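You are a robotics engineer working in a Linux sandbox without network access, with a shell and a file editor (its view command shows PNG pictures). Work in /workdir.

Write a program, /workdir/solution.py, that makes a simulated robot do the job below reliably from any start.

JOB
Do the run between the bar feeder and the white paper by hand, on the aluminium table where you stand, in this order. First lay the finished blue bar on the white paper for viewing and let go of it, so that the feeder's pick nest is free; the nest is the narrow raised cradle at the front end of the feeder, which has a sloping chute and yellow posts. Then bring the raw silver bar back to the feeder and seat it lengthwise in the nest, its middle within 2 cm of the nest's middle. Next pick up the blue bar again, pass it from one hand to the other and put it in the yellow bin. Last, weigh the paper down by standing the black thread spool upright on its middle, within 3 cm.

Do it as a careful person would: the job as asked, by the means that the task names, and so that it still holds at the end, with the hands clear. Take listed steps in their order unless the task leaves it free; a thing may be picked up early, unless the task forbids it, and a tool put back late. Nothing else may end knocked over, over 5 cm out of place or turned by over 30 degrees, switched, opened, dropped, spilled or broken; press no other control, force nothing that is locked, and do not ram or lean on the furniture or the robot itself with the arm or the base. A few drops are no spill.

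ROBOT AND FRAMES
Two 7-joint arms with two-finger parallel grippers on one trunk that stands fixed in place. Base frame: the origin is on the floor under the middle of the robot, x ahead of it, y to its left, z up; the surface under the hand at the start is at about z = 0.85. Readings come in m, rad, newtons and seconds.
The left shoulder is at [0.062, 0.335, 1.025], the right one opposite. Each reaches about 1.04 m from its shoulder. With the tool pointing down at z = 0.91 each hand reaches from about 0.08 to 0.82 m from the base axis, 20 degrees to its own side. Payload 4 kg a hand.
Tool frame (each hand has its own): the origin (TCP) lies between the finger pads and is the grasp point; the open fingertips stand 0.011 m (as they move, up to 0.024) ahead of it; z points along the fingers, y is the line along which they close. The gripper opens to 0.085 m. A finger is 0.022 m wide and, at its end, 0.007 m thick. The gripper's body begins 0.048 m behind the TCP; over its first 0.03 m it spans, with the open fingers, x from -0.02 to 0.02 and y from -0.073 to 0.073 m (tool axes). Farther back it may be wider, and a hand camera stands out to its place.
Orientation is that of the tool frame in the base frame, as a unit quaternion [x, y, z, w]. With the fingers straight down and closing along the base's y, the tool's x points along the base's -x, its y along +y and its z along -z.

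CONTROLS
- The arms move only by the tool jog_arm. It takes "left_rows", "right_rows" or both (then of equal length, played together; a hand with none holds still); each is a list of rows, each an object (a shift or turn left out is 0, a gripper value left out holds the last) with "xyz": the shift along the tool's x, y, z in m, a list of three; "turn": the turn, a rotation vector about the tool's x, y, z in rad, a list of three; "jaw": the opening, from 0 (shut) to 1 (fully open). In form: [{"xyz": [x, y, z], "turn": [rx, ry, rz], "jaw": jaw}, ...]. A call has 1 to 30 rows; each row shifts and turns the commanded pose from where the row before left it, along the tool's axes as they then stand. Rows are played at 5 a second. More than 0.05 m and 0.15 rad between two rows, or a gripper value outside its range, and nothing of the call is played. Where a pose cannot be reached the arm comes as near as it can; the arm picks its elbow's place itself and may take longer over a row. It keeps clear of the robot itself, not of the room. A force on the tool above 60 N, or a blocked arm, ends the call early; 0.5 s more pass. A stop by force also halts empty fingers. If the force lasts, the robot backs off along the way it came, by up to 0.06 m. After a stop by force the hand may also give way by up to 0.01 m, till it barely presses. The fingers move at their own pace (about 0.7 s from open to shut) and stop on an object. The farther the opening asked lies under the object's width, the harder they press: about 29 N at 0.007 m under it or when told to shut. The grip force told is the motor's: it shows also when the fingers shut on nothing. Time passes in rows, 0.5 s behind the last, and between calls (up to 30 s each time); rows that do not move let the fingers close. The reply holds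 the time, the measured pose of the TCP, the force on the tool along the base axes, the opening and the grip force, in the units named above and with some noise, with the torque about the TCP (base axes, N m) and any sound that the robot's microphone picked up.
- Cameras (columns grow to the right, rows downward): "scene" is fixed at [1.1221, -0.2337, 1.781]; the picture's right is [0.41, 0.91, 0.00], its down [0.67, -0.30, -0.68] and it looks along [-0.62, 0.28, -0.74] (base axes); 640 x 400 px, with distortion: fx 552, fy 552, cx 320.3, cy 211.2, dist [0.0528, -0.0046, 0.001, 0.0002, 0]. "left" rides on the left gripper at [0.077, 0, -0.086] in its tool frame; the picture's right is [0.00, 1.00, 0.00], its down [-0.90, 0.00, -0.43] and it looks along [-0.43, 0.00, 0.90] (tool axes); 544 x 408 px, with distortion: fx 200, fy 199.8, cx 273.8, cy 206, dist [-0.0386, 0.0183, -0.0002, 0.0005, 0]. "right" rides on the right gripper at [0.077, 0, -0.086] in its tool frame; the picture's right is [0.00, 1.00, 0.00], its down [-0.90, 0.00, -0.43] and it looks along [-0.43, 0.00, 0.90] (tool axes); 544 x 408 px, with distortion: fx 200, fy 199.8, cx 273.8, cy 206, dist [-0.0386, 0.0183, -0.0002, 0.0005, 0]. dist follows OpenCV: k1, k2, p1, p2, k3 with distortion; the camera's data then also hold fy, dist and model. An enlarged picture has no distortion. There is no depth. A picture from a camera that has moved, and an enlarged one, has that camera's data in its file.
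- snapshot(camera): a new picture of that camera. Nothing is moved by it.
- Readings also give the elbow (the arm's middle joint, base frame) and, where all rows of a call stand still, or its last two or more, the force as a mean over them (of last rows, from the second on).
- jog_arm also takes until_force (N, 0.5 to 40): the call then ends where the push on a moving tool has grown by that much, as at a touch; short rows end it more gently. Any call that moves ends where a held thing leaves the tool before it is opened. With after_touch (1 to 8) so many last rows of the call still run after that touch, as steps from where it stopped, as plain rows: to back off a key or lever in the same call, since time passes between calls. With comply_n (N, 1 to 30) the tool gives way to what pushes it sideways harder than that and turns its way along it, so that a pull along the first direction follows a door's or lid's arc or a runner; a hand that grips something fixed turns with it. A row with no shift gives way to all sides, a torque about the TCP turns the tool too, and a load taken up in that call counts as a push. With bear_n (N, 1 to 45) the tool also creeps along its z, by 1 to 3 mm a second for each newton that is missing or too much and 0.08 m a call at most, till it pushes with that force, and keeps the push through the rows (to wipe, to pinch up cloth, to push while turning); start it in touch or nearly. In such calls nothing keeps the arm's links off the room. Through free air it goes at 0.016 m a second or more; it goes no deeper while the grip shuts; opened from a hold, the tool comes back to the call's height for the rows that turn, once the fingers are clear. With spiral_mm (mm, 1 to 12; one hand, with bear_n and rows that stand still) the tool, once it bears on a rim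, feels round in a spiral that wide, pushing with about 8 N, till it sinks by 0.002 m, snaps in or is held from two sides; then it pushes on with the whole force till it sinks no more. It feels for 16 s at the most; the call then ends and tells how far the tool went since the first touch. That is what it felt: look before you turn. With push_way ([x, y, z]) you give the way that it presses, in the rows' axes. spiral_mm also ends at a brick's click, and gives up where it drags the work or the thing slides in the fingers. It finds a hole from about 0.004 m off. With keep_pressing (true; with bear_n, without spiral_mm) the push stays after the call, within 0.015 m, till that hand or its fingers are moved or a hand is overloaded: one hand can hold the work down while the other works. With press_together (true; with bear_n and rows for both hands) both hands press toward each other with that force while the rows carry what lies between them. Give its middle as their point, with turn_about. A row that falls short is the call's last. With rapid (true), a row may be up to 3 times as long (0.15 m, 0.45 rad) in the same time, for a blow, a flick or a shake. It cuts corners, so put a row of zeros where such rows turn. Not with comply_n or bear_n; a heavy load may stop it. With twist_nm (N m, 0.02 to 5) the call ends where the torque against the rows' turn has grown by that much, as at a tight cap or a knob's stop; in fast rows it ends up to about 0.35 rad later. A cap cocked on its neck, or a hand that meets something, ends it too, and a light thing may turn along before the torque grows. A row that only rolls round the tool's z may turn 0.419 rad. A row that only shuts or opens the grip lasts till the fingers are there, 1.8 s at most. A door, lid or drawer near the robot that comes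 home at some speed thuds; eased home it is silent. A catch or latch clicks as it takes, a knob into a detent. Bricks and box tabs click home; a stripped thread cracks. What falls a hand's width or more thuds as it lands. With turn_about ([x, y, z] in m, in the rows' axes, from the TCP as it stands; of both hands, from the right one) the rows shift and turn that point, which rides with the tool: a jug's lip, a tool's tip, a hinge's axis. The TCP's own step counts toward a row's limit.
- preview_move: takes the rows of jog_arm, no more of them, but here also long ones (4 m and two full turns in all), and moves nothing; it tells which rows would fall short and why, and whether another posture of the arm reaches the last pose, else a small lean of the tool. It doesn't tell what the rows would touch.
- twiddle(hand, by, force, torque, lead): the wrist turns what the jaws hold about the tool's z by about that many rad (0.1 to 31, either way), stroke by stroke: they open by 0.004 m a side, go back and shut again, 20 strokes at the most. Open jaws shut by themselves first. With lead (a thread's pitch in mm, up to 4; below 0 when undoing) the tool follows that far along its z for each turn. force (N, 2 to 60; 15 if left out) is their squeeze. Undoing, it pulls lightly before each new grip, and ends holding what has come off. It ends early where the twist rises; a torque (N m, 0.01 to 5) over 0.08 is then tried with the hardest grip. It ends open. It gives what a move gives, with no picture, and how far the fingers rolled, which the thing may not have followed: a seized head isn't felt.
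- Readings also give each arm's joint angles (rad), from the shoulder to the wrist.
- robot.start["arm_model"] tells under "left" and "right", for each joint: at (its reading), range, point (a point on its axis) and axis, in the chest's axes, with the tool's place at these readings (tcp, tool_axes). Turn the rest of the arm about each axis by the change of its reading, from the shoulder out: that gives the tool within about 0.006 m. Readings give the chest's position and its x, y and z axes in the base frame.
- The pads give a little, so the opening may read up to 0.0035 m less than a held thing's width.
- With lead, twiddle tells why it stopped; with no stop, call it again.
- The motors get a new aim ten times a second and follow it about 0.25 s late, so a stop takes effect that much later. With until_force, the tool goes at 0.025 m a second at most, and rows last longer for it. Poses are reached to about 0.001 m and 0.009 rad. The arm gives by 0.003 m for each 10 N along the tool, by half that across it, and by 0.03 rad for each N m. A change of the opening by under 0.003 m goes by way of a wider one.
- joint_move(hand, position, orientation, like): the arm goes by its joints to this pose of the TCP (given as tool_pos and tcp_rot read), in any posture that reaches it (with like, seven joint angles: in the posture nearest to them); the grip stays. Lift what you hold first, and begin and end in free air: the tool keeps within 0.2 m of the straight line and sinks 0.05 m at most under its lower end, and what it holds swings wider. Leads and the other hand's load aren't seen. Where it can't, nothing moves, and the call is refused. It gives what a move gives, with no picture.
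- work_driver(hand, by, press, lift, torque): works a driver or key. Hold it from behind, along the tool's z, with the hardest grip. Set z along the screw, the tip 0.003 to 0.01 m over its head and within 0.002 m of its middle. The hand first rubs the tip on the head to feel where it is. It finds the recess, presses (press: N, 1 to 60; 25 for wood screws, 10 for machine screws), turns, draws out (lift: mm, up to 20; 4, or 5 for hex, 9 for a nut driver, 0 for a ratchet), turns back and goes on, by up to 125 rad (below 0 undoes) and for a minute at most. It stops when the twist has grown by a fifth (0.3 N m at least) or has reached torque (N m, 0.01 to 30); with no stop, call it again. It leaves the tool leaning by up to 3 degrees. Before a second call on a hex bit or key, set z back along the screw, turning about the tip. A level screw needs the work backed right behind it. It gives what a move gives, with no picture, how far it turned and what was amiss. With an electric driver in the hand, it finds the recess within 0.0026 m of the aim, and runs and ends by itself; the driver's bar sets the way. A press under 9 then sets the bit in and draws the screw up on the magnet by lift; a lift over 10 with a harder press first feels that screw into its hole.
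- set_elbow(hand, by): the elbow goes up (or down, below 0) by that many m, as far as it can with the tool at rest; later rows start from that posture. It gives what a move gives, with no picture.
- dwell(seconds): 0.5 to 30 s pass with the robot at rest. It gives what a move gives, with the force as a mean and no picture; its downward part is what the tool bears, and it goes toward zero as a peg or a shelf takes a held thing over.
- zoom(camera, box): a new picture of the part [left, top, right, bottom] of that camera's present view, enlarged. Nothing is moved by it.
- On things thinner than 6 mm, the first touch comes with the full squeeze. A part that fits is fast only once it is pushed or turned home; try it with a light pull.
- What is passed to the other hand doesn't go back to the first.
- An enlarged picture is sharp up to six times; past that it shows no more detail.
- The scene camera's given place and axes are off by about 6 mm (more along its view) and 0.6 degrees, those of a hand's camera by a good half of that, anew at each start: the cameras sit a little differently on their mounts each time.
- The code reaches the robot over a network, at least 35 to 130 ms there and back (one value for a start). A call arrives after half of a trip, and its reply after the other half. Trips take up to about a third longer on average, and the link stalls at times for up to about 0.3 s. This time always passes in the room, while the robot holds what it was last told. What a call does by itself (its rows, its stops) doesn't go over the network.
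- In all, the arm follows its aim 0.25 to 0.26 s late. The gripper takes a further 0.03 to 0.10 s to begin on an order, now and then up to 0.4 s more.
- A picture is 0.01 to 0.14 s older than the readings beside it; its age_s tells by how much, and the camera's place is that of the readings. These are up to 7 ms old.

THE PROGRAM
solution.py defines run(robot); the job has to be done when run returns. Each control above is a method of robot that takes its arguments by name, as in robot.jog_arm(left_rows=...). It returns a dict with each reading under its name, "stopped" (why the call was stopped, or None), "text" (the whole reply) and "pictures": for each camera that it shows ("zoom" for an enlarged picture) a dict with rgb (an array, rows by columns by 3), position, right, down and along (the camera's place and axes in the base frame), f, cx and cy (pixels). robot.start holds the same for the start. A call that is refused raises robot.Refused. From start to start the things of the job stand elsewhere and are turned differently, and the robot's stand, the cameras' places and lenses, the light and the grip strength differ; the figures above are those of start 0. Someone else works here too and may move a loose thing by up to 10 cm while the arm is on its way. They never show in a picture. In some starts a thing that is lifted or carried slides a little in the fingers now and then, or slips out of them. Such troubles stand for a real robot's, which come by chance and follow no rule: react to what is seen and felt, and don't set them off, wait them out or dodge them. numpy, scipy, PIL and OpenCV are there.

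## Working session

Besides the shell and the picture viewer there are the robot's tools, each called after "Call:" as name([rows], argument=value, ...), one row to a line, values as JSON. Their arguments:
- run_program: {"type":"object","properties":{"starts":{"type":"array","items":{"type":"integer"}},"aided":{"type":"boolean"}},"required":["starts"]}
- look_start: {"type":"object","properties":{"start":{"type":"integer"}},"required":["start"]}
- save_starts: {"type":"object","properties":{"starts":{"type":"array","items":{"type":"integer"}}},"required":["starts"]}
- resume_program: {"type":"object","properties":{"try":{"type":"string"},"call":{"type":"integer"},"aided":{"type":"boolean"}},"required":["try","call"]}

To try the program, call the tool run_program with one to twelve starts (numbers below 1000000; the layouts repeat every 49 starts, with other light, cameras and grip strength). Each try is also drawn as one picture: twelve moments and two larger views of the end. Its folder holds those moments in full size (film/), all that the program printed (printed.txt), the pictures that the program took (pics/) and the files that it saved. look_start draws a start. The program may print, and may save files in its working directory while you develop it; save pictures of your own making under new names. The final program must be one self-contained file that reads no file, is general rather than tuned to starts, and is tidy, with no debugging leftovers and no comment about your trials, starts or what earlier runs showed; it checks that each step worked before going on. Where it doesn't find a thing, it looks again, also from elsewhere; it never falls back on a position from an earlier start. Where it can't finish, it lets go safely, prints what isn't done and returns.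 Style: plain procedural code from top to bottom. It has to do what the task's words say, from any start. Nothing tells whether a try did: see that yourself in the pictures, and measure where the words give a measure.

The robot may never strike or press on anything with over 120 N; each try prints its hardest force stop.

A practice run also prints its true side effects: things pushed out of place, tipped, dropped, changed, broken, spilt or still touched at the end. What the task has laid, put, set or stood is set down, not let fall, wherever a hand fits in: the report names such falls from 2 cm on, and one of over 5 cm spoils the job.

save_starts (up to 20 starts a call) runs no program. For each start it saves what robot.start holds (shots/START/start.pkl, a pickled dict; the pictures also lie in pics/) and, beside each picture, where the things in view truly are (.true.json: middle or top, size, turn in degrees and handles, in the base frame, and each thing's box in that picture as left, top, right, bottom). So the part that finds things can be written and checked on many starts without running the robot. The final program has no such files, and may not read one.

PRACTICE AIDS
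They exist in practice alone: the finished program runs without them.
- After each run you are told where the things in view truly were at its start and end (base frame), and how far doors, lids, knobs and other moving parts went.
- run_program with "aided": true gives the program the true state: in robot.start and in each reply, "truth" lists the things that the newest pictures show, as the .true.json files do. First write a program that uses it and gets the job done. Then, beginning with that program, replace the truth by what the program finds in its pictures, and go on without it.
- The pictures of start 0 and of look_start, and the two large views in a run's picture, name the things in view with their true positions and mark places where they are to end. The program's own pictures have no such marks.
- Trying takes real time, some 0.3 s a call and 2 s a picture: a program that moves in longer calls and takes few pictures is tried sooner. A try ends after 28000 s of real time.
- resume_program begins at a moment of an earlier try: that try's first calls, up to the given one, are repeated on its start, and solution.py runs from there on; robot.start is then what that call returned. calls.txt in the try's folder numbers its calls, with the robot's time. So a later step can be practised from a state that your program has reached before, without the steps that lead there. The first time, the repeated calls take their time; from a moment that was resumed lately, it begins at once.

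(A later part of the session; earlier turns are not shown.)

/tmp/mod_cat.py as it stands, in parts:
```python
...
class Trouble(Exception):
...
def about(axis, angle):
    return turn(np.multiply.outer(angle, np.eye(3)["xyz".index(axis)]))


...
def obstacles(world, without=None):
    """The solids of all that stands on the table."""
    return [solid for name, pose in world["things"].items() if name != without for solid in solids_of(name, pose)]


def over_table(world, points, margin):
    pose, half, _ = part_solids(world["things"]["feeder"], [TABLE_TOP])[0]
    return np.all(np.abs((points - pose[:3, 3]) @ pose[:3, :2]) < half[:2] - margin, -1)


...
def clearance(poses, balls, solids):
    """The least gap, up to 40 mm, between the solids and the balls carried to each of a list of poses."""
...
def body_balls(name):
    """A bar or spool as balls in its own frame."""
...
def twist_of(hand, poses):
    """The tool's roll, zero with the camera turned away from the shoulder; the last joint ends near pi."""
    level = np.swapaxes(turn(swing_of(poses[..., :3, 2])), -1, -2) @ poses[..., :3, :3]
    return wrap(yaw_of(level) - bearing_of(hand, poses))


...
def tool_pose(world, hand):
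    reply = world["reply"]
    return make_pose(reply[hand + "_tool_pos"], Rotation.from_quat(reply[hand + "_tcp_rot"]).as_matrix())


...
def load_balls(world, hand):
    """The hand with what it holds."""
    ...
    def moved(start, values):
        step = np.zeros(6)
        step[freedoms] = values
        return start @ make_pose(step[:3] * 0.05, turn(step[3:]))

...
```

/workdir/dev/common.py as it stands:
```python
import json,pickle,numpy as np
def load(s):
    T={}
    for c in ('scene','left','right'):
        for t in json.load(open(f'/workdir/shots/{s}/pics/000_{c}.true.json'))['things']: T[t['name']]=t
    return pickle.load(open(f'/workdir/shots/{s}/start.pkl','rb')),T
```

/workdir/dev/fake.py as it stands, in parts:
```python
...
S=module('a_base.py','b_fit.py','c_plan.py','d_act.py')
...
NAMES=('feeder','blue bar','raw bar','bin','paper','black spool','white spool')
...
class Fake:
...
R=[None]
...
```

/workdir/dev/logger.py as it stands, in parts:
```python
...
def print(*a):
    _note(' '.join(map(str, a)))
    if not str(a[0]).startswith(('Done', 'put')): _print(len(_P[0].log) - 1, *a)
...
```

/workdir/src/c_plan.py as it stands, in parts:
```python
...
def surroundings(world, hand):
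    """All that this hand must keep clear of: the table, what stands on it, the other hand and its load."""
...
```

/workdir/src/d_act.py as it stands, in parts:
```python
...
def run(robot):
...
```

```bash
cd /workdir/dev && export OMP_NUM_THREADS=1 && cat > stress.py <<'EOF'
import fake
from fake import *
def shuffle(r,seed):
    g=np.random.default_rng(seed);moved=[]
    for n in ('black spool','raw bar','blue bar'):
        P=r.T[n]
        if P[2,3]>.9 and n=='blue bar' or (n!='black spool' and g.random()<.5): continue
        w={'things':r.T}
        for _ in range(200):
            a=g.uniform(0,6.283);d=g.uniform(.04,.1);Q=P.copy();Q[:2,3]+=d*np.array([np.cos(a),np.sin(a)])
            if n!='black spool': Q[:3,:3]=S.about('z',g.uniform(-.5,.5))@Q[:3,:3]
            sol=S.obstacles(w,n)+[(r.T['paper'],S.PAPER,0.)]
            if S.clearance(Q[None],S.body_balls(n),sol)[0]>.015 and S.over_table(w,Q[None,:3,3],.06)[0]:
                r.T[n]=Q;moved.append('%s%s'%(n[:4],np.round(Q[:2,3],2)));break
    return moved
for k,seed in eval(sys.argv[1]):
    t=time.time();r=R[0]=Fake(k)
    if any(n not in r.T for n in NAMES[:6]): print(k,'missing',[n for n in NAMES if n not in r.T],flush=True);continue
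    m=shuffle(r,seed*100+k) if seed else []
    S.run(r);ne=sum(n.startswith('set_elbow') for n in r.notes)
    notes=r.notes if len(sys.argv)>2 else [n for n in r.notes if ('>' not in n or 'clear' in n) and n[:2]!='HO' and not n.startswith('set_elbow')]
    print(k,seed,' '.join(m),'%.0fs c%d q3 %.1f elb %d'%(time.time()-t,r.calls,r.maxq3,ne),' | '.join(dict.fromkeys(notes))[:500],flush=True)
EOF
nohup python3 stress.py '[(44,s) for s in range(1,9)]+[(k,1) for k in range(0,49,2) if k!=44]' > f1.txt 2>&1 &
sleep 3; nohup python3 stress.py '[(k,1) for k in range(1,49,2)]+[(44,s) for s in range(9,15)]' > f2.txt 2>&1 &
sleep 1; echo started
```

```text
started
```

Call:
run_program(starts=[93,142,191,49,50,52,54,59,65,80,81,82], aided=false)

```text
start 93: the program ran to its end; ended at 523 s after 187 calls; force stops 0; side effects: none; picture: runs/025_start93/film.png
truly, at the start (base frame, m): finished anodised bar middle [0.759, 0.211, 0.862], turned 154.0 degrees; sheet of paper middle [0.668, -0.198, 0.85]; raw aluminium bar middle [0.681, -0.039, 0.862], turned -90.0 degrees; bar feeder middle [0.968, 0.232, 0.981], turned -90.0 degrees; done bin top [0.413, -0.591, 0.854], turned 14.0 degrees; thread spool middle [0.439, 0.362, 0.895], turned -20.0 degrees; part-used thread spool middle [0.42, 0.112, 0.895], turned -90.0 degrees
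truly, at the end (base frame, m): finished anodised bar middle [0.411, -0.59, 0.866], turned 153.0 degrees; sheet of paper middle [0.668, -0.198, 0.85]; raw aluminium bar middle [0.765, 0.137, 0.926], turned -90.0 degrees; bar feeder middle [0.968, 0.232, 0.981], turned -90.0 degrees; done bin top [0.413, -0.591, 0.854], turned 14.0 degrees; thread spool middle [0.673, -0.198, 0.895], turned -135.0 degrees; yellow parts bin middle [0.413, -0.591, 0.912], turned 14.0 degrees; part-used thread spool middle [0.42, 0.112, 0.895], turned -90.0 degrees
truly, parts that move: feeder ram slides from 0 (shut) to 124 (open) mm: 0 at the start, 0 to 0 on the way, 0 at the end
61 Trouble: the left arm can't get there.
real 1527 s, calls 188, robot time 523

start 142: the program ran to its end; ended at 495 s after 184 calls; force stops 0; side effects: none; picture: runs/025_start142/film.png
truly, at the start (base frame, m): finished anodised bar middle [0.759, 0.211, 0.862], turned 154.0 degrees; sheet of paper middle [0.668, -0.198, 0.85]; raw aluminium bar middle [0.681, -0.039, 0.862], turned -90.0 degrees; bar feeder middle [0.968, 0.232, 0.981], turned -90.0 degrees; done bin top [0.413, -0.591, 0.854], turned 14.0 degrees; thread spool middle [0.439, 0.362, 0.895], turned -20.0 degrees; part-used thread spool middle [0.42, 0.112, 0.895], turned -90.0 degrees
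truly, at the end (base frame, m): finished anodised bar middle [0.412, -0.592, 0.866], turned -83.0 degrees; sheet of paper middle [0.668, -0.197, 0.85]; raw aluminium bar middle [0.769, 0.137, 0.926], turned -90.0 degrees; bar feeder middle [0.968, 0.232, 0.981], turned -90.0 degrees; done bin top [0.413, -0.591, 0.854], turned 14.0 degrees; thread spool middle [0.666, -0.195, 0.895], turned -160.0 degrees; yellow parts bin middle [0.413, -0.591, 0.912], turned 14.0 degrees; part-used thread spool middle [0.42, 0.112, 0.895], turned -90.0 degrees
truly, parts that move: feeder ram slides from 0 (shut) to 124 (open) mm: 0 at the start, 0 to 0 on the way, 0 at the end; main switch turns from 0 (shut) to 90 (open) degrees: 90 at the start, 90 to 90 on the way, 90 at the end
60 Trouble: the left arm can't get there.
real 1443 s, calls 185, robot time 494

start 191: the program ran to its end; ended at 887 s after 336 calls; force stops 0; side effects: none; picture: runs/025_start191/film.png
truly, at the start (base frame, m): finished anodised bar middle [0.759, 0.211, 0.862], turned 154.0 degrees; sheet of paper middle [0.668, -0.198, 0.85]; raw aluminium bar middle [0.681, -0.039, 0.862], turned -90.0 degrees; bar feeder middle [0.968, 0.232, 0.981], turned -90.0 degrees; done bin top [0.413, -0.591, 0.854], turned 14.0 degrees; thread spool middle [0.439, 0.362, 0.895], turned -20.0 degrees; part-used thread spool middle [0.42, 0.112, 0.895], turned -90.0 degrees
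truly, at the end (base frame, m): finished anodised bar middle [0.413, -0.589, 0.866], turned -16.0 degrees; sheet of paper middle [0.656, -0.198, 0.85]; raw aluminium bar middle [0.764, 0.137, 0.926], turned -90.0 degrees; bar feeder middle [0.968, 0.232, 0.981], turned -90.0 degrees; done bin top [0.413, -0.591, 0.854], turned 14.0 degrees; thread spool middle [0.655, -0.198, 0.895], turned -126.0 degrees; yellow parts bin middle [0.413, -0.591, 0.912], turned 14.0 degrees; part-used thread spool middle [0.42, 0.112, 0.895], turned -90.0 degrees
truly, parts that move: feeder ram slides from 0 (shut) to 124 (open) mm: 0 at the start, 0 to 0 on the way, 0 at the end; main switch turns from 0 (shut) to 90 (open) degrees: 90 at the start, 90 to 90 on the way, 90 at the end
60 Trouble: the left arm can't get there.
75 Trouble: the blue bar slipped out of the left hand.
101 Trouble: the blue bar slipped out of the left hand.
121 Trouble: the blue bar slipped out of the left hand.
169 Trouble: the raw bar slipped out of the left hand.
206 Trouble: the blue bar slipped out of the left hand.
283 Trouble: the black spool has been moved.
307 Trouble: the black spool slipped out of the left hand.
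real 2253 s, calls 337, robot time 886

start 49: the program ran to its end; ended at 433 s after 158 calls; force stops 0; side effects: none; picture: runs/025_start49/film.png
truly, at the start (base frame, m): finished anodised bar middle [0.695, 0.107, 0.862], turned 70.0 degrees; sheet of paper middle [0.668, -0.098, 0.85]; raw aluminium bar middle [0.456, 0.093, 0.862], turned -90.0 degrees; bar feeder middle [0.968, 0.332, 0.981], turned -90.0 degrees; done bin top [0.423, -0.296, 0.854], turned -148.0 degrees; thread spool middle [0.56, 0.417, 0.895], turned -42.0 degrees; part-used thread spool middle [0.33, 0.18, 0.895], turned -90.0 degrees; yellow parts bin middle [0.423, -0.296, 0.912], turned -148.0 degrees
truly, at the end (base frame, m): finished anodised bar middle [0.431, -0.291, 0.866], turned 15.0 degrees; sheet of paper middle [0.668, -0.098, 0.85]; raw aluminium bar middle [0.768, 0.237, 0.926], turned -90.0 degrees; bar feeder middle [0.968, 0.332, 0.981], turned -90.0 degrees; done bin top [0.423, -0.296, 0.854], turned -148.0 degrees; thread spool middle [0.668, -0.098, 0.895], turned -163.0 degrees; yellow parts bin middle [0.423, -0.296, 0.912], turned -148.0 degrees; part-used thread spool middle [0.33, 0.18, 0.895], turned -90.0 degrees
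truly, parts that move: feeder ram slides from 0 (shut) to 124 (open) mm: 0 at the start, 0 to 0 on the way, 0 at the end; main switch turns from 0 (shut) to 90 (open) degrees: 90 at the start, 90 to 90 on the way, 90 at the end
64 Trouble: the raw bar has been moved.
real 1332 s, calls 159, robot time 433

start 50: the program ran to its end; ended at 558 s after 209 calls; force stops 0; side effects: none; picture: runs/025_start50/film.png
truly, at the start (base frame, m): finished anodised bar middle [0.86, 0.033, 0.862], turned 115.0 degrees; sheet of paper middle [0.818, -0.148, 0.85]; raw aluminium bar middle [0.579, 0.006, 0.862], turned -90.0 degrees; bar feeder middle [1.118, 0.282, 0.981], turned -90.0 degrees; done bin top [0.579, -0.519, 0.854], turned -96.0 degrees; thread spool middle [0.589, 0.393, 0.895], turned -69.0 degrees; part-used thread spool middle [0.539, 0.13, 0.895], turned -90.0 degrees
truly, at the end (base frame, m): finished anodised bar middle [0.579, -0.512, 0.866], turned -137.0 degrees; sheet of paper middle [0.818, -0.147, 0.85]; raw aluminium bar middle [0.917, 0.187, 0.926], turned -90.0 degrees; bar feeder middle [1.118, 0.282, 0.981], turned -90.0 degrees; done bin top [0.579, -0.519, 0.854], turned -96.0 degrees; thread spool middle [0.82, -0.146, 0.895], turned -174.0 degrees; yellow parts bin middle [0.579, -0.519, 0.912], turned -96.0 degrees; part-used thread spool middle [0.539, 0.13, 0.895], turned -90.0 degrees; main switch middle [0.37, 0.33, 0.748], turned to 90.0 degrees (shut 0.0, open 90.0)
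truly, parts that move: main switch turns from 0 (shut) to 90 (open) degrees: 90 at the start, 90 to 90 on the way, 90 at the end; feeder ram slides from 0 (shut) to 124 (open) mm: 0 at the start, 0 to 0 on the way, 0 at the end
108 Trouble: the left arm can't get there.
real 1572 s, calls 210, robot time 558

start 52: the program ran to its end; ended at 535 s after 191 calls; force stops 0; side effects: none; picture: runs/025_start52/film.png
truly, at the start (base frame, m): finished anodised bar middle [0.859, 0.141, 0.862], turned 77.0 degrees; sheet of paper middle [0.818, -0.148, 0.85]; raw aluminium bar middle [0.619, 0.085, 0.862], turned -90.0 degrees; bar feeder middle [1.118, 0.282, 0.981], turned -90.0 degrees; done bin top [0.862, -0.489, 0.854], turned 168.0 degrees; thread spool middle [0.589, 0.397, 0.895], turned 10.0 degrees; part-used thread spool middle [0.57, 0.162, 0.895], turned -90.0 degrees
truly, at the end (base frame, m): finished anodised bar middle [0.867, -0.486, 0.866], turned 77.0 degrees; sheet of paper middle [0.819, -0.148, 0.85]; raw aluminium bar middle [0.915, 0.187, 0.926], turned -90.0 degrees; bar feeder middle [1.118, 0.282, 0.981], turned -90.0 degrees; done bin top [0.862, -0.489, 0.854], turned 168.0 degrees; thread spool middle [0.82, -0.146, 0.895], turned -95.0 degrees; part-used thread spool middle [0.57, 0.162, 0.895], turned -90.0 degrees; main switch middle [0.37, 0.33, 0.748], turned to 90.0 degrees (shut 0.0, open 90.0)
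truly, parts that move: feeder ram slides from 0 (shut) to 124 (open) mm: 0 at the start, 0 to 0 on the way, 0 at the end; main switch turns from 0 (shut) to 90 (open) degrees: 90 at the start, 90 to 90 on the way, 90 at the end
real 1516 s, calls 192, robot time 534

start 54: the program ran to its end; ended at 610 s after 238 calls; force stops 0; side effects: none; picture: runs/025_start54/film.png
truly, at the start (base frame, m): finished anodised bar middle [0.889, 0.033, 0.862], turned 107.0 degrees; sheet of paper middle [0.818, -0.148, 0.85]; raw aluminium bar middle [0.715, 0.026, 0.862], turned -90.0 degrees; bar feeder middle [1.118, 0.282, 0.981], turned -90.0 degrees; done bin top [0.846, -0.443, 0.854], turned -66.0 degrees; thread spool middle [0.758, 0.409, 0.895], turned 89.0 degrees; part-used thread spool middle [0.593, 0.13, 0.895], turned -90.0 degrees
truly, at the end (base frame, m): finished anodised bar middle [0.805, -0.466, 0.866], turned 28.0 degrees; sheet of paper middle [0.819, -0.15, 0.85]; raw aluminium bar middle [0.915, 0.187, 0.926], turned -90.0 degrees; bar feeder middle [1.118, 0.282, 0.981], turned -90.0 degrees; done bin top [0.846, -0.443, 0.854], turned -66.0 degrees; thread spool middle [0.82, -0.149, 0.895], turned -15.0 degrees; part-used thread spool middle [0.593, 0.13, 0.895], turned -90.0 degrees; main switch middle [0.37, 0.33, 0.748], turned to 90.0 degrees (shut 0.0, open 90.0)
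truly, parts that move: feeder ram slides from 0 (shut) to 124 (open) mm: 0 at the start, 0 to 0 on the way, 0 at the end; main switch turns from 0 (shut) to 90 (open) degrees: 90 at the start, 90 to 90 on the way, 90 at the end
50 Trouble: the blue bar slipped out of the left hand.
119 Trouble: the blue bar slipped out of the left hand.
158 Trouble: the blue bar slipped out of the right hand.
201 Trouble: the black spool has been moved.
real 1660 s, calls 239, robot time 610

start 59: the program ran to its end; ended at 659 s after 259 calls; force stops 0; side effects: none; picture: runs/025_start59/film.png
truly, at the start (base frame, m): finished anodised bar middle [0.955, 0.134, 0.862], turned -95.0 degrees; sheet of paper middle [0.818, -0.148, 0.85]; raw aluminium bar middle [0.64, 0.04, 0.862], turned -90.0 degrees; bar feeder middle [1.118, 0.282, 0.981], turned -90.0 degrees; done bin top [0.581, -0.222, 0.854], turned 83.0 degrees; thread spool middle [0.738, 0.339, 0.895], turned 126.0 degrees; part-used thread spool middle [0.488, 0.13, 0.895], turned -90.0 degrees; yellow parts bin middle [0.581, -0.222, 0.912], turned 83.0 degrees
truly, at the end (base frame, m): finished anodised bar middle [0.633, -0.256, 0.866], turned 174.0 degrees; sheet of paper middle [0.817, -0.149, 0.85]; raw aluminium bar middle [0.916, 0.187, 0.926], turned -90.0 degrees; bar feeder middle [1.118, 0.282, 0.981], turned -90.0 degrees; done bin top [0.58, -0.225, 0.854], turned 82.0 degrees; thread spool middle [0.817, -0.149, 0.895], turned 35.0 degrees; part-used thread spool middle [0.488, 0.13, 0.895], turned -90.0 degrees; yellow parts bin middle [0.58, -0.225, 0.912], turned 82.0 degrees; main switch middle [0.37, 0.33, 0.748], turned to 90.0 degrees (shut 0.0, open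 90.0)
truly, parts that move: feeder ram slides from 0 (shut) to 124 (open) mm: 0 at the start, 0 to 0 on the way, 0 at the end; main switch turns from 0 (shut) to 90 (open) degrees: 90 at the start, 90 to 90 on the way, 90 at the end
42 Trouble: the blue bar has been moved.
102 Trouble: the left arm can't get there.
149 Trouble: the blue bar slipped out of the left hand.
193 Trouble: the blue bar slipped out of the right hand.
212 Trouble: the blue bar slipped out of the right hand.
226 The blue bar lies in the bin where the fingers can't take it again.
real 1722 s, calls 260, robot time 659

start 65: the program ran to its end; ended at 470 s after 167 calls; force stops 0; side effects: none; picture: runs/025_start65/film.png
truly, at the start (base frame, m): finished anodised bar middle [0.784, 0.306, 0.904], turned 178.0 degrees; sheet of paper middle [0.668, -0.098, 0.85]; raw aluminium bar middle [0.366, 0.065, 0.862], turned -90.0 degrees; bar feeder middle [0.968, 0.332, 0.981], turned -90.0 degrees; done bin top [0.703, -0.416, 0.854], turned -14.0 degrees; thread spool middle [0.442, 0.334, 0.895], turned 122.0 degrees; part-used thread spool middle [0.375, 0.18, 0.895], turned -90.0 degrees
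truly, at the end (base frame, m): finished anodised bar middle [0.704, -0.417, 0.866], turned 26.0 degrees; sheet of paper middle [0.67, -0.102, 0.85]; raw aluminium bar middle [0.765, 0.237, 0.926], turned -90.0 degrees; bar feeder middle [0.968, 0.332, 0.981], turned -90.0 degrees; done bin top [0.703, -0.416, 0.854], turned -14.0 degrees; thread spool middle [0.67, -0.101, 0.895], turned 0.0 degrees; part-used thread spool middle [0.375, 0.18, 0.895], turned -90.0 degrees; yellow parts bin middle [0.703, -0.416, 0.912], turned -14.0 degrees
truly, parts that move: feeder ram slides from 0 (shut) to 124 (open) mm: 0 at the start, 0 to 0 on the way, 0 at the end; main switch turns from 0 (shut) to 90 (open) degrees: 90 at the start, 90 to 90 on the way, 90 at the end
73 Trouble: the raw bar has been moved.
real 1345 s, calls 168, robot time 470

start 80: the program ran to its end; ended at 427 s after 153 calls; force stops 0; side effects: none; picture: runs/025_start80/film.png
truly, at the start (base frame, m): finished anodised bar middle [0.646, 0.109, 0.862], turned -64.0 degrees; sheet of paper middle [0.668, -0.148, 0.85]; raw aluminium bar middle [0.542, 0.056, 0.862], turned -90.0 degrees; bar feeder middle [0.968, 0.282, 0.981], turned -90.0 degrees; done bin top [0.41, -0.39, 0.854], turned 170.0 degrees; thread spool middle [0.525, 0.169, 0.895], turned 121.0 degrees; part-used thread spool middle [0.373, 0.13, 0.895], turned -90.0 degrees; yellow parts bin middle [0.41, -0.39, 0.912], turned 170.0 degrees
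truly, at the end (base frame, m): finished anodised bar middle [0.422, -0.393, 0.866], turned 150.0 degrees; sheet of paper middle [0.667, -0.145, 0.85]; raw aluminium bar middle [0.768, 0.187, 0.926], turned -90.0 degrees; bar feeder middle [0.968, 0.282, 0.981], turned -90.0 degrees; done bin top [0.41, -0.39, 0.854], turned 170.0 degrees; thread spool middle [0.652, -0.147, 0.895], turned 8.0 degrees; yellow parts bin middle [0.41, -0.39, 0.912], turned 170.0 degrees; part-used thread spool middle [0.373, 0.13, 0.895], turned -90.0 degrees
truly, parts that move: feeder ram slides from 0 (shut) to 124 (open) mm: 0 at the start, 0 to 0 on the way, 0 at the end; main switch turns from 0 (shut) to 90 (open) degrees: 90 at the start, 90 to 90 on the way, 90 at the end
real 1270 s, calls 154, robot time 427

start 81: the program ran to its end; ended at 710 s after 254 calls; force stops 0; side effects: none; picture: runs/025_start81/film.png
truly, at the start (base frame, m): finished anodised bar middle [0.794, 0.251, 0.935], turned -162.0 degrees; sheet of paper middle [0.668, -0.098, 0.85]; raw aluminium bar middle [0.407, 0.044, 0.862], turned -90.0 degrees; bar feeder middle [0.968, 0.332, 0.981], turned -90.0 degrees; done bin top [0.68, -0.447, 0.854], turned -121.0 degrees; thread spool middle [0.564, 0.25, 0.895], turned 145.0 degrees; part-used thread spool middle [0.383, 0.18, 0.895], turned -90.0 degrees
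truly, at the end (base frame, m): finished anodised bar middle [0.673, -0.454, 0.866], turned 83.0 degrees; sheet of paper middle [0.675, -0.096, 0.85]; raw aluminium bar middle [0.768, 0.237, 0.926], turned -90.0 degrees; bar feeder middle [0.968, 0.332, 0.981], turned -90.0 degrees; done bin top [0.68, -0.447, 0.854], turned -121.0 degrees; thread spool middle [0.674, -0.093, 0.895], turned 157.0 degrees; part-used thread spool middle [0.383, 0.18, 0.895], turned -90.0 degrees; yellow parts bin middle [0.68, -0.447, 0.912], turned -121.0 degrees
truly, parts that move: feeder ram slides from 0 (shut) to 124 (open) mm: 0 at the start, 0 to 0 on the way, 0 at the end; main switch turns from 0 (shut) to 90 (open) degrees: 90 at the start, 90 to 90 on the way, 90 at the end
56 Trouble: the blue bar slipped out of the left hand.
120 Trouble: the blue bar has slid in the fingers.
124 Trouble: the blue bar slipped out of the left hand.
163 Trouble: the blue bar slipped out of the right hand.
223 Trouble: the black spool slipped out of the left hand.
real 1901 s, calls 255, robot time 710

start 82: the program ran to its end; ended at 440 s after 151 calls; force stops 0; side effects: none; picture: runs/025_start82/film.png
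truly, at the start (base frame, m): finished anodised bar middle [0.807, 0.242, 0.862], turned 130.0 degrees; sheet of paper middle [0.668, 0.002, 0.85]; raw aluminium bar middle [0.444, 0.239, 0.862], turned -90.0 degrees; bar feeder middle [0.968, 0.432, 0.981], turned -90.0 degrees; done bin top [0.569, -0.383, 0.854], turned -170.0 degrees; thread spool middle [0.456, 0.322, 0.895], turned -155.0 degrees; part-used thread spool middle [0.344, 0.28, 0.895], turned -90.0 degrees
truly, at the end (base frame, m): finished anodised bar middle [0.569, -0.382, 0.866], turned 146.0 degrees; sheet of paper middle [0.668, 0.003, 0.85]; raw aluminium bar middle [0.767, 0.337, 0.926], turned -90.0 degrees; bar feeder middle [0.968, 0.432, 0.981], turned -90.0 degrees; done bin top [0.569, -0.383, 0.854], turned -170.0 degrees; thread spool middle [0.668, 0.002, 0.895], turned 159.0 degrees; part-used thread spool middle [0.344, 0.28, 0.895], turned -90.0 degrees; yellow parts bin middle [0.569, -0.383, 0.912], turned -170.0 degrees; computer plug middle [0.38, -0.65, 0.838], turned -90.0 degrees; power lead middle [0.586, -0.651, 0.836]
truly, parts that move: feeder ram slides from 0 (shut) to 124 (open) mm: 0 at the start, 0 to 0 on the way, 0 at the end
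real 1247 s, calls 152, robot time 440
```

```bash
cd /workdir/dev && cat f1.txt f2.txt | cut -c1-330; cat show.py
```

```text
44 1 blac[0.45 0.32] 108s c100 q3 1.4 elb 11 ELBOW12 lay_blue_bar_on_paper/pick/creep | ELBOW12 lay_blue_bar_on_paper/put
44 2 blac[0.39 0.38] raw [0.61 0.01] 1110s c109 q3 1.4 elb 8 ELBOW13 lay_blue_bar_on_paper/pick/creep | ELBOW13 lay_blue_bar_on_paper/put | TROUBLE: THERE IS NO CLEAR WAY FOR THE LEFT HAND. | NOT DONE: STAND THE BLACK SPOOL ON THE PAPER.
44 3 blac[0.42 0.3 ] raw [0.62 0.03] 364s c100 q3 1.4 elb 10 ELBOW13 lay_blue_bar_on_paper/pick/creep | ELBOW13 lay_blue_bar_on_paper/put
44 4 blac[0.46 0.32] raw [0.63 0.01] blue[0.7  0.29] 167s c95 q3 1.9 elb 6 
44 5 blac[0.45 0.32] raw [0.75 0.02] blue[0.74 0.28] 107s c94 q3 1.9 elb 4 
44 6 blac[0.41 0.32] raw [0.65 0.01] 73s c93 q3 0.7 elb 2 ELBOW13 lay_blue_bar_on_paper/pick/creep | ELBOW13 lay_blue_bar_on_paper/put
44 7 blac[0.48 0.31] 88s c101 q3 1.4 elb 14 ELBOW12 lay_blue_bar_on_paper/pick/creep | ELBOW12 lay_blue_bar_on_paper/put
44 8 blac[0.41 0.32] 79s c101 q3 1.4 elb 11 ELBOW12 lay_blue_bar_on_paper/pick/creep | ELBOW12 lay_blue_bar_on_paper/put
0 1 blac[0.6  0.35] 56s c88 q3 0.8 elb 0 
2 1 blac[0.71 0.43] raw [ 0.41 -0.06] 58s c90 q3 0.7 elb 2 
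4 1 blac[0.51 0.36] 65s c89 q3 1.0 elb 0 
6 1 blac[0.59 0.42] 97s c90 q3 1.1 elb 0 
1 1 blac[0.65 0.37] raw [ 0.53 -0.03] blue[0.8  0.11] 62s c91 q3 0.7 elb 1 
3 1 blac[0.62 0.36] blue[0.84 0.08] 135s c100 q3 0.6 elb 0 raw >clear:p-7a8
5 1 blac[0.69 0.33] blue[0.85 0.06] 547s c88 q3 0.7 elb 0 
7 1 blac[0.56 0.2 ] raw [0.43 0.06] 384s c90 q3 1.0 elb 0 
9 1 blac[0.41 0.39] raw [0.41 0.09] blue[0.64 0.18] 298s c91 q3 1.0 elb 0 
11 1 blac[0.52 0.31] raw [0.47 0.08] blue[0.86 0.08] 158s c90 q3 0.6 elb 0 
13 1 blac[0.53 0.48] blue[0.84 0.12] 142s c88 q3 1.0 elb 0 
15 1 blac[0.37 0.51] raw [0.39 0.16] blue[0.68 0.32] 95s c91 q3 0.8 elb 0 LIMIT j6 0.01 survey/unwind | LIMIT j6 0.01 survey/set_opening | LIMIT j6 0.01 survey/look_round/go_to_lookout
17 1 blac[0.56 0.45] raw [0.51 0.25] 80s c102 q3 0.7 elb 0 raw >clear:p-0a0
19 1 blac[0.68 0.39] raw [0.6  0.24] 66s c90 q3 1.4 elb 0 
21 1 blac[0.44 0.16] raw [0.51 0.1 ] blue[0.85 0.09] 58s c93 q3 0.6 elb 0 
23 1 blac[0.55 0.16] 53s c89 q3 1.0 elb 0 
25 1 blac[0.54 0.23] 53s c90 q3 0.9 elb 0 
27 1 blac[0.61 0.34] blue[0.87 0.11] 54s c88 q3 0.6 elb 0 
29 1 blac[0.46 0.43] raw [ 0.44 -0.05] 59s c89 q3 0.8 elb 0 
31 1 blac[0.48 0.16] blue[0.7  0.06] 67s c90 q3 0.8 elb 0 
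33 1 blac[0.53 0.31] blue[0.76 0.21] 71s c89 q3 1.0 elb 0 
35 1 blac[0.52 0.21] raw [ 0.48 -0.01] 70s c89 q3 0.7 elb 0 
import sys,pickle,numpy as np
np.set_printoptions(precision=3,suppress=True,linewidth=200)
from scipy.spatial.transform import Rotation
L=pickle.load(open('/workdir/runs/'+sys.argv[1]+'/log.pkl','rb'))
a,b=int(sys.argv[2]),int(sys.argv[3])
for i,(n,kw,r,t) in enumerate(L):
    if a<=i<=b:
        h='left' if 'left_rows' in kw else 'right' if 'right_rows' in kw else kw.get('hand')
        t='/'.join(x for x in t.split('/') if x not in('jog','follow','_add'))
        if h:
            R=Rotation.from_quat(r[h+'_tcp_rot']).as_matrix()
            print(i,h[0],len(kw.get(h+'_rows',[])),t[-34:],np.array(r[h+'_tool_pos']),'z',np.round(R[:,2],2),*(('q',np.round(r[h+'_joint angles'],2),'el',np.round(r[h+'_elbow'],2)) if len(sys.argv)>4 else ()),'op %.1f'%(r[h+'_opening']*1e3),'F',np.round(r[h+'_force']),'STOP' if r['stopped'] else '')
        else: print(i,n,kw.get('camera'),t[-40:])
```

```bash
cd /workdir/dev && export OMP_NUM_THREADS=1; python3 show.py 025_start93 44 66 q | cut -c1-230; python3 show.py 025_start50 92 112 q | cut -c1-230; python3 show.py 025_start59 86 106 q | cut -c1-230
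```

```text
44 zoom left ring/pick/locate/look_closely/close_view
45 l 11 ng/pick/locate/look_closely/travel [0.622 0.269 1.005] z [ 0.49 -0.07 -0.87] q [ 0.1   0.33  0.    1.74 -0.05  0.55  0.52] el [0.19 0.32 1.42] op 85.5 F [-0.  0.  1.] 
46 zoom left ring/pick/locate/look_closely/close_view
47 l 12 ng/pick/locate/look_closely/travel [0.725 0.153 1.026] z [ 0.31  0.39 -0.86] q [ 0.6   0.9   0.39  0.68  0.2   1.44 -0.42] el [0.34 0.15 1.28] op 85.5 F [-0. -1.  0.] 
48 zoom left ring/pick/locate/look_closely/close_view
49 l 2 ar_on_paper/bring/pick/set_opening [0.725 0.153 1.026] z [ 0.31  0.39 -0.86] q [ 0.6   0.9   0.39  0.68  0.2   1.44 -0.42] el [0.34 0.15 1.28] op 52.4 F [-0.  0.  1.] 
50 l 24 lue_bar_on_paper/bring/pick/travel [0.732 0.203 0.966] z [ 0.12 -0.24 -0.96] q [ 0.    0.89 -0.22  0.78 -0.05  1.33  1.42] el [0.39 0.33 1.29] op 52.4 F [-1.  0.  1.] 
51 l 0 aper/bring/pick/travel/raise_elbow [0.732 0.203 0.966] z [ 0.12 -0.24 -0.96] q [ 0.    0.89 -0.22  0.78 -0.05  1.33  1.42] el [0.39 0.33 1.29] op 52.4 F [ 0. -0. -0.] 
52 l 5 lue_bar_on_paper/bring/pick/travel [0.732 0.204 1.015] z [ 0.12 -0.26 -0.96] q [ 0.    0.89 -0.24  0.63 -0.06  1.48  1.44] el [0.39 0.33 1.29] op 52.4 F [-0.  0.  2.] 
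53 l 0 aper/bring/pick/travel/raise_elbow [0.732 0.204 1.015] z [ 0.12 -0.26 -0.96] q [ 0.    0.89 -0.24  0.63 -0.06  1.48  1.44] el [0.39 0.33 1.29] op 52.4 F [ 0. -0.  1.] 
54 l 3 lue_bar_on_paper/bring/pick/travel [0.733 0.209 0.994] z [ 0.1  -0.31 -0.95] q [-0.04  0.91 -0.28  0.68 -0.08  1.43  1.59] el [0.39 0.35 1.28] op 52.4 F [1. 0. 1.] 
55 l 0 aper/bring/pick/travel/raise_elbow [0.733 0.208 0.994] z [ 0.1  -0.31 -0.95] q [-0.04  0.91 -0.28  0.68 -0.08  1.43  1.59] el [0.39 0.35 1.28] op 52.4 F [-1.  0.  1.] 
56 l 2 lue_bar_on_paper/bring/pick/travel [0.733 0.209 0.988] z [ 0.09 -0.32 -0.94] q [-0.06  0.92 -0.29  0.68 -0.08  1.43  1.62] el [0.39 0.35 1.28] op 52.4 F [ 0. -0. -0.] 
57 l 0 aper/bring/pick/travel/raise_elbow [0.733 0.209 0.988] z [ 0.09 -0.32 -0.94] q [-0.06  0.92 -0.29  0.68 -0.08  1.43  1.62] el [0.39 0.35 1.28] op 52.4 F [ 0.  0. -0.] 
58 l 0 aper/bring/pick/travel/raise_elbow [0.733 0.209 0.988] z [ 0.09 -0.32 -0.94] q [-0.06  0.92 -0.29  0.68 -0.08  1.43  1.62] el [0.39 0.35 1.28] op 52.4 F [ 0. -0. -0.] 
59 l 0 aper/bring/pick/travel/raise_elbow [0.733 0.209 0.988] z [ 0.09 -0.32 -0.94] q [-0.06  0.92 -0.29  0.68 -0.08  1.43  1.62] el [0.39 0.35 1.28] op 52.4 F [-0. -0.  0.] 
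60 l 0 aper/bring/pick/travel/raise_elbow [0.733 0.209 0.988] z [ 0.09 -0.32 -0.94] q [-0.06  0.92 -0.29  0.68 -0.08  1.43  1.62] el [0.39 0.35 1.28] op 52.4 F [ 0. -0. -0.] 
61 l 0 aper/bring/pick/travel/raise_elbow [0.733 0.209 0.988] z [ 0.09 -0.32 -0.94] q [-0.06  0.92 -0.29  0.68 -0.08  1.43  1.62] el [0.39 0.35 1.28] op 52.4 F [-0.  0.  0.] 
62 l 13 r/bring/locate/look_closely/travel [ 0.603 -0.101  1.086] z [ 0.26 -0.23 -0.94] q [ 0.66  0.71  0.    0.76 -0.03  1.33  0.07] el [0.28 0.17 1.35] op 52.4 F [-0. -0.  0.] 
63 zoom left per/bring/locate/look_closely/close_view
64 l 8 r/bring/locate/look_closely/travel [ 0.478 -0.167  1.028] z [ 0.63 -0.12 -0.77] q [ 1.35  0.56  0.39  1.42  0.46  0.77 -0.7 ] el [0.11 0.11 1.38] op 52.4 F [ 1.  0. -0.] 
65 zoom left per/bring/locate/look_closely/close_view
66 l 2 ar_on_paper/bring/pick/set_opening [ 0.478 -0.167  1.028] z [ 0.63 -0.12 -0.77] q [ 1.35  0.56  0.39  1.42  0.46  0.77 -0.7 ] el [0.11 0.11 1.38] op 52.4 F [-1. -0. -0.] 
92 l 2 seat_raw_bar/bring/pick/travel [0.821 0.299 0.931] z [ 0.71 -0.02 -0.7 ] q [ 0.06  0.75  0.03  1.45 -0.06  0.16  0.05] el [0.35 0.32 1.33] op 52.2 F [-0.  0.  1.] 
93 zoom left eat_raw_bar/bring/pick/glance/close_view
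94 l 2 seat_raw_bar/bring/pick/travel [0.82  0.3   0.931] z [ 0.71 -0.04 -0.71] q [ 0.01  0.75 -0.03  1.44 -0.05  0.16  0.08] el [0.35 0.33 1.33] op 52.2 F [-1.  0. -0.] 
95 l 15 eat_raw_bar/bring/pick/creep/creep [0.821 0.302 0.882] z [ 0.7  -0.04 -0.71] q [ 0.01  0.82 -0.03  1.47 -0.05  0.06  0.08] el [0.37 0.33 1.31] op 52.2 F [ 0. -0. -1.] 
96 l 2 bar/bring/pick/squeeze/set_opening [0.821 0.301 0.883] z [ 0.7  -0.04 -0.71] q [ 0.01  0.82 -0.03  1.47 -0.05  0.06  0.08] el [0.37 0.33 1.31] op 24.7 F [ 0. -1.  0.] 
97 l 11 eat_raw_bar/bring/pick/creep/creep [0.82  0.3   0.925] z [ 0.7  -0.04 -0.71] q [ 0.02  0.76 -0.01  1.44 -0.05  0.16  0.07] el [0.35 0.33 1.33] op 24.7 F [ 1. -1. -2.] 
98 zoom left raw_bar/bring/pick/check_grip/close_view
99 l 19 seat_raw_bar/bring/put/travel [0.905 0.149 0.977] z [ 0.69  0.47 -0.55] q [ 0.58  1.24  0.62  0.43  0.31  1.03 -0.32] el [0.4  0.11 1.16] op 24.7 F [ 0. -0. -2.] 
100 zoom left _raw_bar/bring/put/check_grip/close_view
101 l 2 seat_raw_bar/bring/put/travel [0.901 0.15  0.977] z [ 0.68  0.49 -0.55] q [ 0.58  1.26  0.63  0.38  0.31  1.09 -0.3 ] el [0.4  0.11 1.15] op 24.7 F [-1. -1. -1.] 
102 l 2 seat_raw_bar/bring/put/travel [0.901 0.152 0.976] z [ 0.68  0.49 -0.55] q [ 0.58  1.26  0.63  0.39  0.31  1.09 -0.3 ] el [0.4  0.11 1.15] op 24.7 F [ 1. -0. -2.] 
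103 l 2 seat_raw_bar/bring/put/travel [0.901 0.152 0.976] z [ 0.67  0.49 -0.55] q [ 0.57  1.27  0.62  0.35  0.31  1.11 -0.3 ] el [0.4  0.12 1.15] op 24.7 F [ 0.  1. -2.] 
104 l 2 seat_raw_bar/bring/put/travel [0.902 0.151 0.976] z [ 0.68  0.49 -0.55] q [ 0.57  1.27  0.62  0.36  0.31  1.1  -0.3 ] el [0.4  0.12 1.15] op 24.7 F [ 0.  0. -2.] 
105 l 2 seat_raw_bar/bring/put/travel [0.902 0.153 0.976] z [ 0.68  0.5  -0.54] q [ 0.58  1.26  0.63  0.37  0.32  1.1  -0.3 ] el [0.4  0.11 1.15] op 24.7 F [ 1.  0. -1.] 
106 l 2 seat_raw_bar/bring/put/travel [0.902 0.151 0.977] z [ 0.67  0.49 -0.55] q [ 0.57  1.26  0.62  0.36  0.31  1.11 -0.3 ] el [0.4  0.12 1.15] op 24.7 F [ 0. -0. -0.] 
107 l 2 seat_raw_bar/bring/put/travel [0.902 0.151 0.976] z [ 0.67  0.5  -0.55] q [ 0.56  1.28  0.62  0.32  0.31  1.13 -0.3 ] el [0.41 0.12 1.14] op 24.7 F [ 0. -1. -2.] 
108 l 2 seat_raw_bar/bring/put/travel [0.901 0.152 0.976] z [ 0.67  0.49 -0.55] q [ 0.58  1.26  0.62  0.37  0.31  1.1  -0.3 ] el [0.4  0.12 1.15] op 24.7 F [ 0. -0. -2.] 
109 l 19 seat_raw_bar/bring/put/travel [0.702 0.141 0.924] z [ 0.67 -0.14 -0.73] q [ 0.4   0.6   0.12  1.76  0.21  0.04 -0.21] el [0.28 0.24 1.37] op 24.7 F [-1. -0. -2.] 
110 l 2 seat_raw_bar/bring/put/travel [0.702 0.142 0.926] z [ 0.66 -0.16 -0.73] q [ 0.36  0.59  0.08  1.76  0.22  0.04 -0.2 ] el [0.28 0.25 1.37] op 24.7 F [ 0. -1. -1.] 
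111 zoom left _raw_bar/bring/put/check_grip/close_view
112 l 10 seat_raw_bar/bring/put/travel [0.708 0.14  0.936] z [ 0.14  0.01 -0.99] q [ 0.28  0.88 -0.08  0.85  0.12  1.28 -0.06] el [0.37 0.24 1.29] op 24.7 F [-1.  0. -2.] 
86 zoom left eat_raw_bar/bring/pick/glance/close_view
87 l 2 seat_raw_bar/bring/pick/travel [0.63  0.04  0.932] z [ 0.71 -0.   -0.7 ] q [ 1.09  0.65  0.61  1.79  0.66  0.19 -1.31] el [0.18 0.11 1.36] op 51.5 F [-0.  1. -0.] 
88 l 15 eat_raw_bar/bring/pick/creep/creep [0.63  0.039 0.879] z [ 0.7  -0.   -0.71] q [ 1.13  0.78  0.7   1.83  0.64  0.06 -1.37] el [0.19 0.06 1.32] op 51.5 F [-0. -0.  1.] 
89 l 2 bar/bring/pick/squeeze/set_opening [0.63  0.039 0.88 ] z [ 0.7  -0.   -0.71] q [ 1.13  0.78  0.7   1.83  0.64  0.06 -1.37] el [0.19 0.06 1.32] op 24.6 F [ 0.  0. -0.] 
90 l 12 eat_raw_bar/bring/pick/creep/creep [0.629 0.04  0.928] z [ 0.71  0.   -0.7 ] q [ 1.1   0.66  0.63  1.8   0.64  0.19 -1.3 ] el [0.18 0.1  1.36] op 24.6 F [-0.  0. -2.] 
91 zoom left raw_bar/bring/pick/check_grip/close_view
92 l 16 seat_raw_bar/bring/put/travel [0.902 0.148 0.973] z [ 0.7   0.44 -0.56] q [ 0.54  1.18  0.32  0.53  0.63  0.99 -0.45] el [0.4  0.13 1.18] op 24.6 F [ 0.  1. -2.] 
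93 l 2 seat_raw_bar/bring/put/travel [0.905 0.149 0.975] z [ 0.7   0.44 -0.56] q [ 0.53  1.19  0.31  0.48  0.62  1.01 -0.42] el [0.4  0.14 1.18] op 24.6 F [ 0.  0. -2.] 
94 zoom left _raw_bar/bring/put/check_grip/close_view
95 l 2 seat_raw_bar/bring/put/travel [0.902 0.152 0.974] z [ 0.67  0.48 -0.57] q [ 0.52  1.25  0.3   0.34  0.61  1.14 -0.37] el [0.42 0.14 1.15] op 24.6 F [-1. -1. -2.] 
96 l 2 seat_raw_bar/bring/put/travel [0.901 0.152 0.975] z [ 0.67  0.48 -0.57] q [ 0.52  1.24  0.3   0.37  0.61  1.12 -0.37] el [0.41 0.14 1.16] op 24.6 F [ 0. -1. -1.] 
97 l 2 seat_raw_bar/bring/put/travel [0.901 0.152 0.975] z [ 0.67  0.47 -0.57] q [ 0.52  1.24  0.3   0.37  0.61  1.12 -0.37] el [0.41 0.13 1.16] op 24.6 F [-0. -0. -1.] 
98 l 2 seat_raw_bar/bring/put/travel [0.901 0.152 0.974] z [ 0.67  0.48 -0.57] q [ 0.52  1.25  0.3   0.34  0.61  1.14 -0.37] el [0.41 0.14 1.15] op 24.6 F [-0. -0. -1.] 
99 l 2 seat_raw_bar/bring/put/travel [0.901 0.151 0.975] z [ 0.67  0.48 -0.57] q [ 0.52  1.25  0.3   0.33  0.61  1.15 -0.36] el [0.41 0.14 1.15] op 24.6 F [ 0. -1. -1.] 
100 l 2 seat_raw_bar/bring/put/travel [0.901 0.151 0.975] z [ 0.67  0.48 -0.57] q [ 0.52  1.25  0.3   0.33  0.61  1.15 -0.36] el [0.41 0.14 1.16] op 24.6 F [-1. -0. -1.] 
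101 l 2 seat_raw_bar/bring/put/travel [0.902 0.152 0.975] z [ 0.67  0.48 -0.57] q [ 0.52  1.24  0.3   0.36  0.61  1.12 -0.37] el [0.41 0.14 1.16] op 24.6 F [-1. -0. -2.] 
102 l 2 seat_raw_bar/bring/put/travel [0.9   0.152 0.975] z [ 0.67  0.48 -0.57] q [ 0.52  1.24  0.3   0.37  0.61  1.12 -0.37] el [0.41 0.14 1.16] op 24.6 F [ 0. -0. -1.] 
103 l 19 seat_raw_bar/bring/put/travel [0.702 0.142 0.924] z [ 0.65 -0.16 -0.74] q [ 0.3   0.6   0.    1.75  0.51  0.07 -0.5 ] el [0.29 0.26 1.37] op 24.6 F [ 0.  0. -2.] 
104 zoom left _raw_bar/bring/put/check_grip/close_view
105 l 2 seat_raw_bar/bring/put/travel [0.701 0.141 0.924] z [ 0.67 -0.19 -0.72] q [ 0.3   0.6   0.01  1.78  0.51 -0.   -0.51] el [0.29 0.26 1.37] op 24.6 F [ 0.  0. -2.] 
106 l 2 seat_raw_bar/bring/put/travel [0.701 0.143 0.925] z [ 0.67 -0.19 -0.72] q [ 0.3   0.59  0.02  1.79  0.51 -0.02 -0.51] el [0.29 0.27 1.37] op 24.6 F [ 1.  0. -2.] 
```

```bash
cd /workdir/dev && export OMP_NUM_THREADS=1; grep -n "pick \|put \|Trouble\|in hand raw" ../runs/025_start50/events.txt | cut -c1-150 | head -30; echo; grep -n "pick \|put \|Trouble\|in hand raw" ../runs/025_start59/events.txt | cut -c1-150 | head -40
cat > t_44b.py <<'EOF'
import sys
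sys.argv=['x','[]']
from stress import *
np.set_printoptions(precision=3)
_pr=S.plan_route
def pr(w,h,goal):
    try: return _pr(w,h,goal)
    except S.Trouble:
        print(R[0].tag());T=S.tool_pose(w,h);print('now',T[:3,3],T[:3,2],T[:3,0]);print('goal',goal[:3,3],goal[:3,2],goal[:3,0],S.twist_of(h,goal),S.twist_of(h,T))
        print(S.clearance(np.array([T,goal]),S.load_balls(w,h),S.surroundings(w,h)),w['held'].keys())
        pickle.dump(({k:v for k,v in w.items() if k!='robot'},goal),open('/tmp/w44.pkl','wb'))
        raise SystemExit
S.plan_route=pr
r=R[0]=Fake(44);print(shuffle(r,244));S.run(r)
EOF
python3 t_44b.py
```

```text
10:41 pick blue bar by left for paper: p-53 a-8.0 h6.8 op 52 in [0. 0. 1.] out [0. 0. 1.]
15:60 put blue bar paper True 2.3 [0.5, 0.8, -0.6]
19:67 pick raw bar by left for nest: p-45 a0.0 h8.8 op 52 in [0. 0. 1.] out [0. 0. 1.]
21:78 in hand raw bar [0.577 0.007 0.909] sc 0.45 moved [-0.  2.] -0 deg
22:81 in hand raw bar [0.913 0.161 0.963] sc 0.54 moved [-1.  1.] -1 deg
23:83 in hand raw bar [0.831 0.301 0.906] sc 0.53 moved [ 1. -0.] 2 deg
25:88 put raw bar clear spot True 2.5 [-0.2, -0.1, 0.2]
26:90 pick raw bar by left for nest: p-45 a0.0 h8.8 op 52 in [0. 0. 1.] out [0. 0. 1.]
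28:98 in hand raw bar [0.829 0.3   0.906] sc 0.54 moved [-0.  0.] -1 deg
29:100 in hand raw bar [0.914 0.16  0.963] sc 0.53 moved [-1.  0.] -1 deg
30:108 Trouble: the left arm can't get there.
31:111 in hand raw bar [0.719 0.138 0.905] sc 0.55 moved [ 9. -2.] -33 deg
32:113 in hand raw bar [0.711 0.14  0.909] sc 0.54 moved [-0. -0.] 0 deg
34:118 put raw bar clear spot True 2.1 [0.8, 0.6, -0.6]
35:120 pick raw bar by left for nest: p-45 a0.0 h8.8 op 52 in [0. 0. 1.] out [0. 0. 1.]
37:129 in hand raw bar [0.709 0.142 0.911] sc 0.47 moved [-0.  3.] -1 deg
38:132 in hand raw bar [0.916 0.161 0.963] sc 0.55 moved [ 1. -1.] -0 deg
40:137 put raw bar nest True 1.0 [0.0, -0.4, -0.2]
43:140 pick blue bar by left for other hand: p-45 a-32.0 h6.8 op 52 in [0. 0. 1.] out [0. 0. 1.]
52:170 put blue bar bin True 0.6 [0.2, 0.3, -1.0]
54:174 Done: pass the blue bar to the other hand and put it in the bin.
57:182 pick black spool by left for paper: p-45 a9.9 h8.1 op 85 in [0. 0. 1.] out [0. 0. 1.]
60:199 put black spool paper True 1.6 [-0.1, -0.3, 0.9]

9:38 pick blue bar by left for paper: p-45 a0.0 h14.8 op 52 in [0. 0. 1.] out [0. 0. 1.]
11:42 Trouble: the blue bar has been moved.
15:58 pick blue bar by left for paper: p-45 a0.0 h6.8 op 52 in [0. 0. 1.] out [0. 0. 1.]
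20:75 put blue bar paper True 1.6 [0.8, 0.1, 0.5]
24:82 pick raw bar by left for nest: p-45 a0.0 h8.8 op 52 in [0. 0. 1.] out [0. 0. 1.]
26:91 in hand raw bar [0.639 0.041 0.911] sc 0.45 moved [-0.  2.] -0 deg
27:94 in hand raw bar [0.914 0.159 0.962] sc 0.47 moved [-1.  0.] -3 deg
28:102 Trouble: the left arm can't get there.
29:104 in hand raw bar [0.711 0.14  0.907] sc 0.47 moved [1. 0.] 2 deg
31:109 put raw bar clear spot True 1.3 [0.2, -0.1, 0.2]
32:111 pick raw bar by left for nest: p-45 a0.0 h8.8 op 52 in [0. 0. 1.] out [0. 0. 1.]
34:119 in hand raw bar [0.709 0.141 0.906] sc 0.48 moved [-3.  0.] -1 deg
35:121 in hand raw bar [0.914 0.161 0.962] sc 0.47 moved [ 0. -1.] 0 deg
37:125 put raw bar nest True 15.3 [0.6, 0.1, -0.5]
38:128 in hand raw bar [0.912 0.159 0.963] sc 0.48 moved [-0.  1.] -0 deg
40:132 put raw bar nest True 1.6 [-0.5, 0.1, 0.0]
43:135 pick blue bar by left for other hand: p-45 a-32.0 h6.8 op 52 in [0. 0. 1.] out [0. 0. 1.]
49:149 Trouble: the blue bar slipped out of the left hand.
52:164 pick blue bar by left for other hand: p-22 a-32.0 h9.4 op 41 in [0. 0. 1.] out [0. 0. 1.]
61:193 Trouble: the blue bar slipped out of the right hand.
63:200 pick blue bar by right for clear spot: p-0 a-8.0 h2.0 op 41 in [0. 0. 1.] out [0. 0. 1.]
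67:212 Trouble: the blue bar slipped out of the right hand.
71:227 Done: pass the blue bar to the other hand and put it in the bin.
74:235 pick black spool by left for paper: p-45 a9.9 h8.1 op 85 in [0. 0. 1.] out [0. 0. 1.]
77:251 put black spool paper True 0.9 [-0.9, 0.1, 1.0]
['blac[0.39 0.38]', 'raw [0.61 0.01]']
stand_spool_on_paper/pick/locate/look_closely
now [ 0.47  -0.166  1.034] [ 0.63  -0.126 -0.766] [ 0.598 -0.551  0.583]
goal [0.263 0.631 1.245] [ 0.464 -0.186 -0.866] [ 0.572 -0.684  0.453] -1.7919042367360123 0.25398574516057426
[0.04  0.036] dict_keys([])
```

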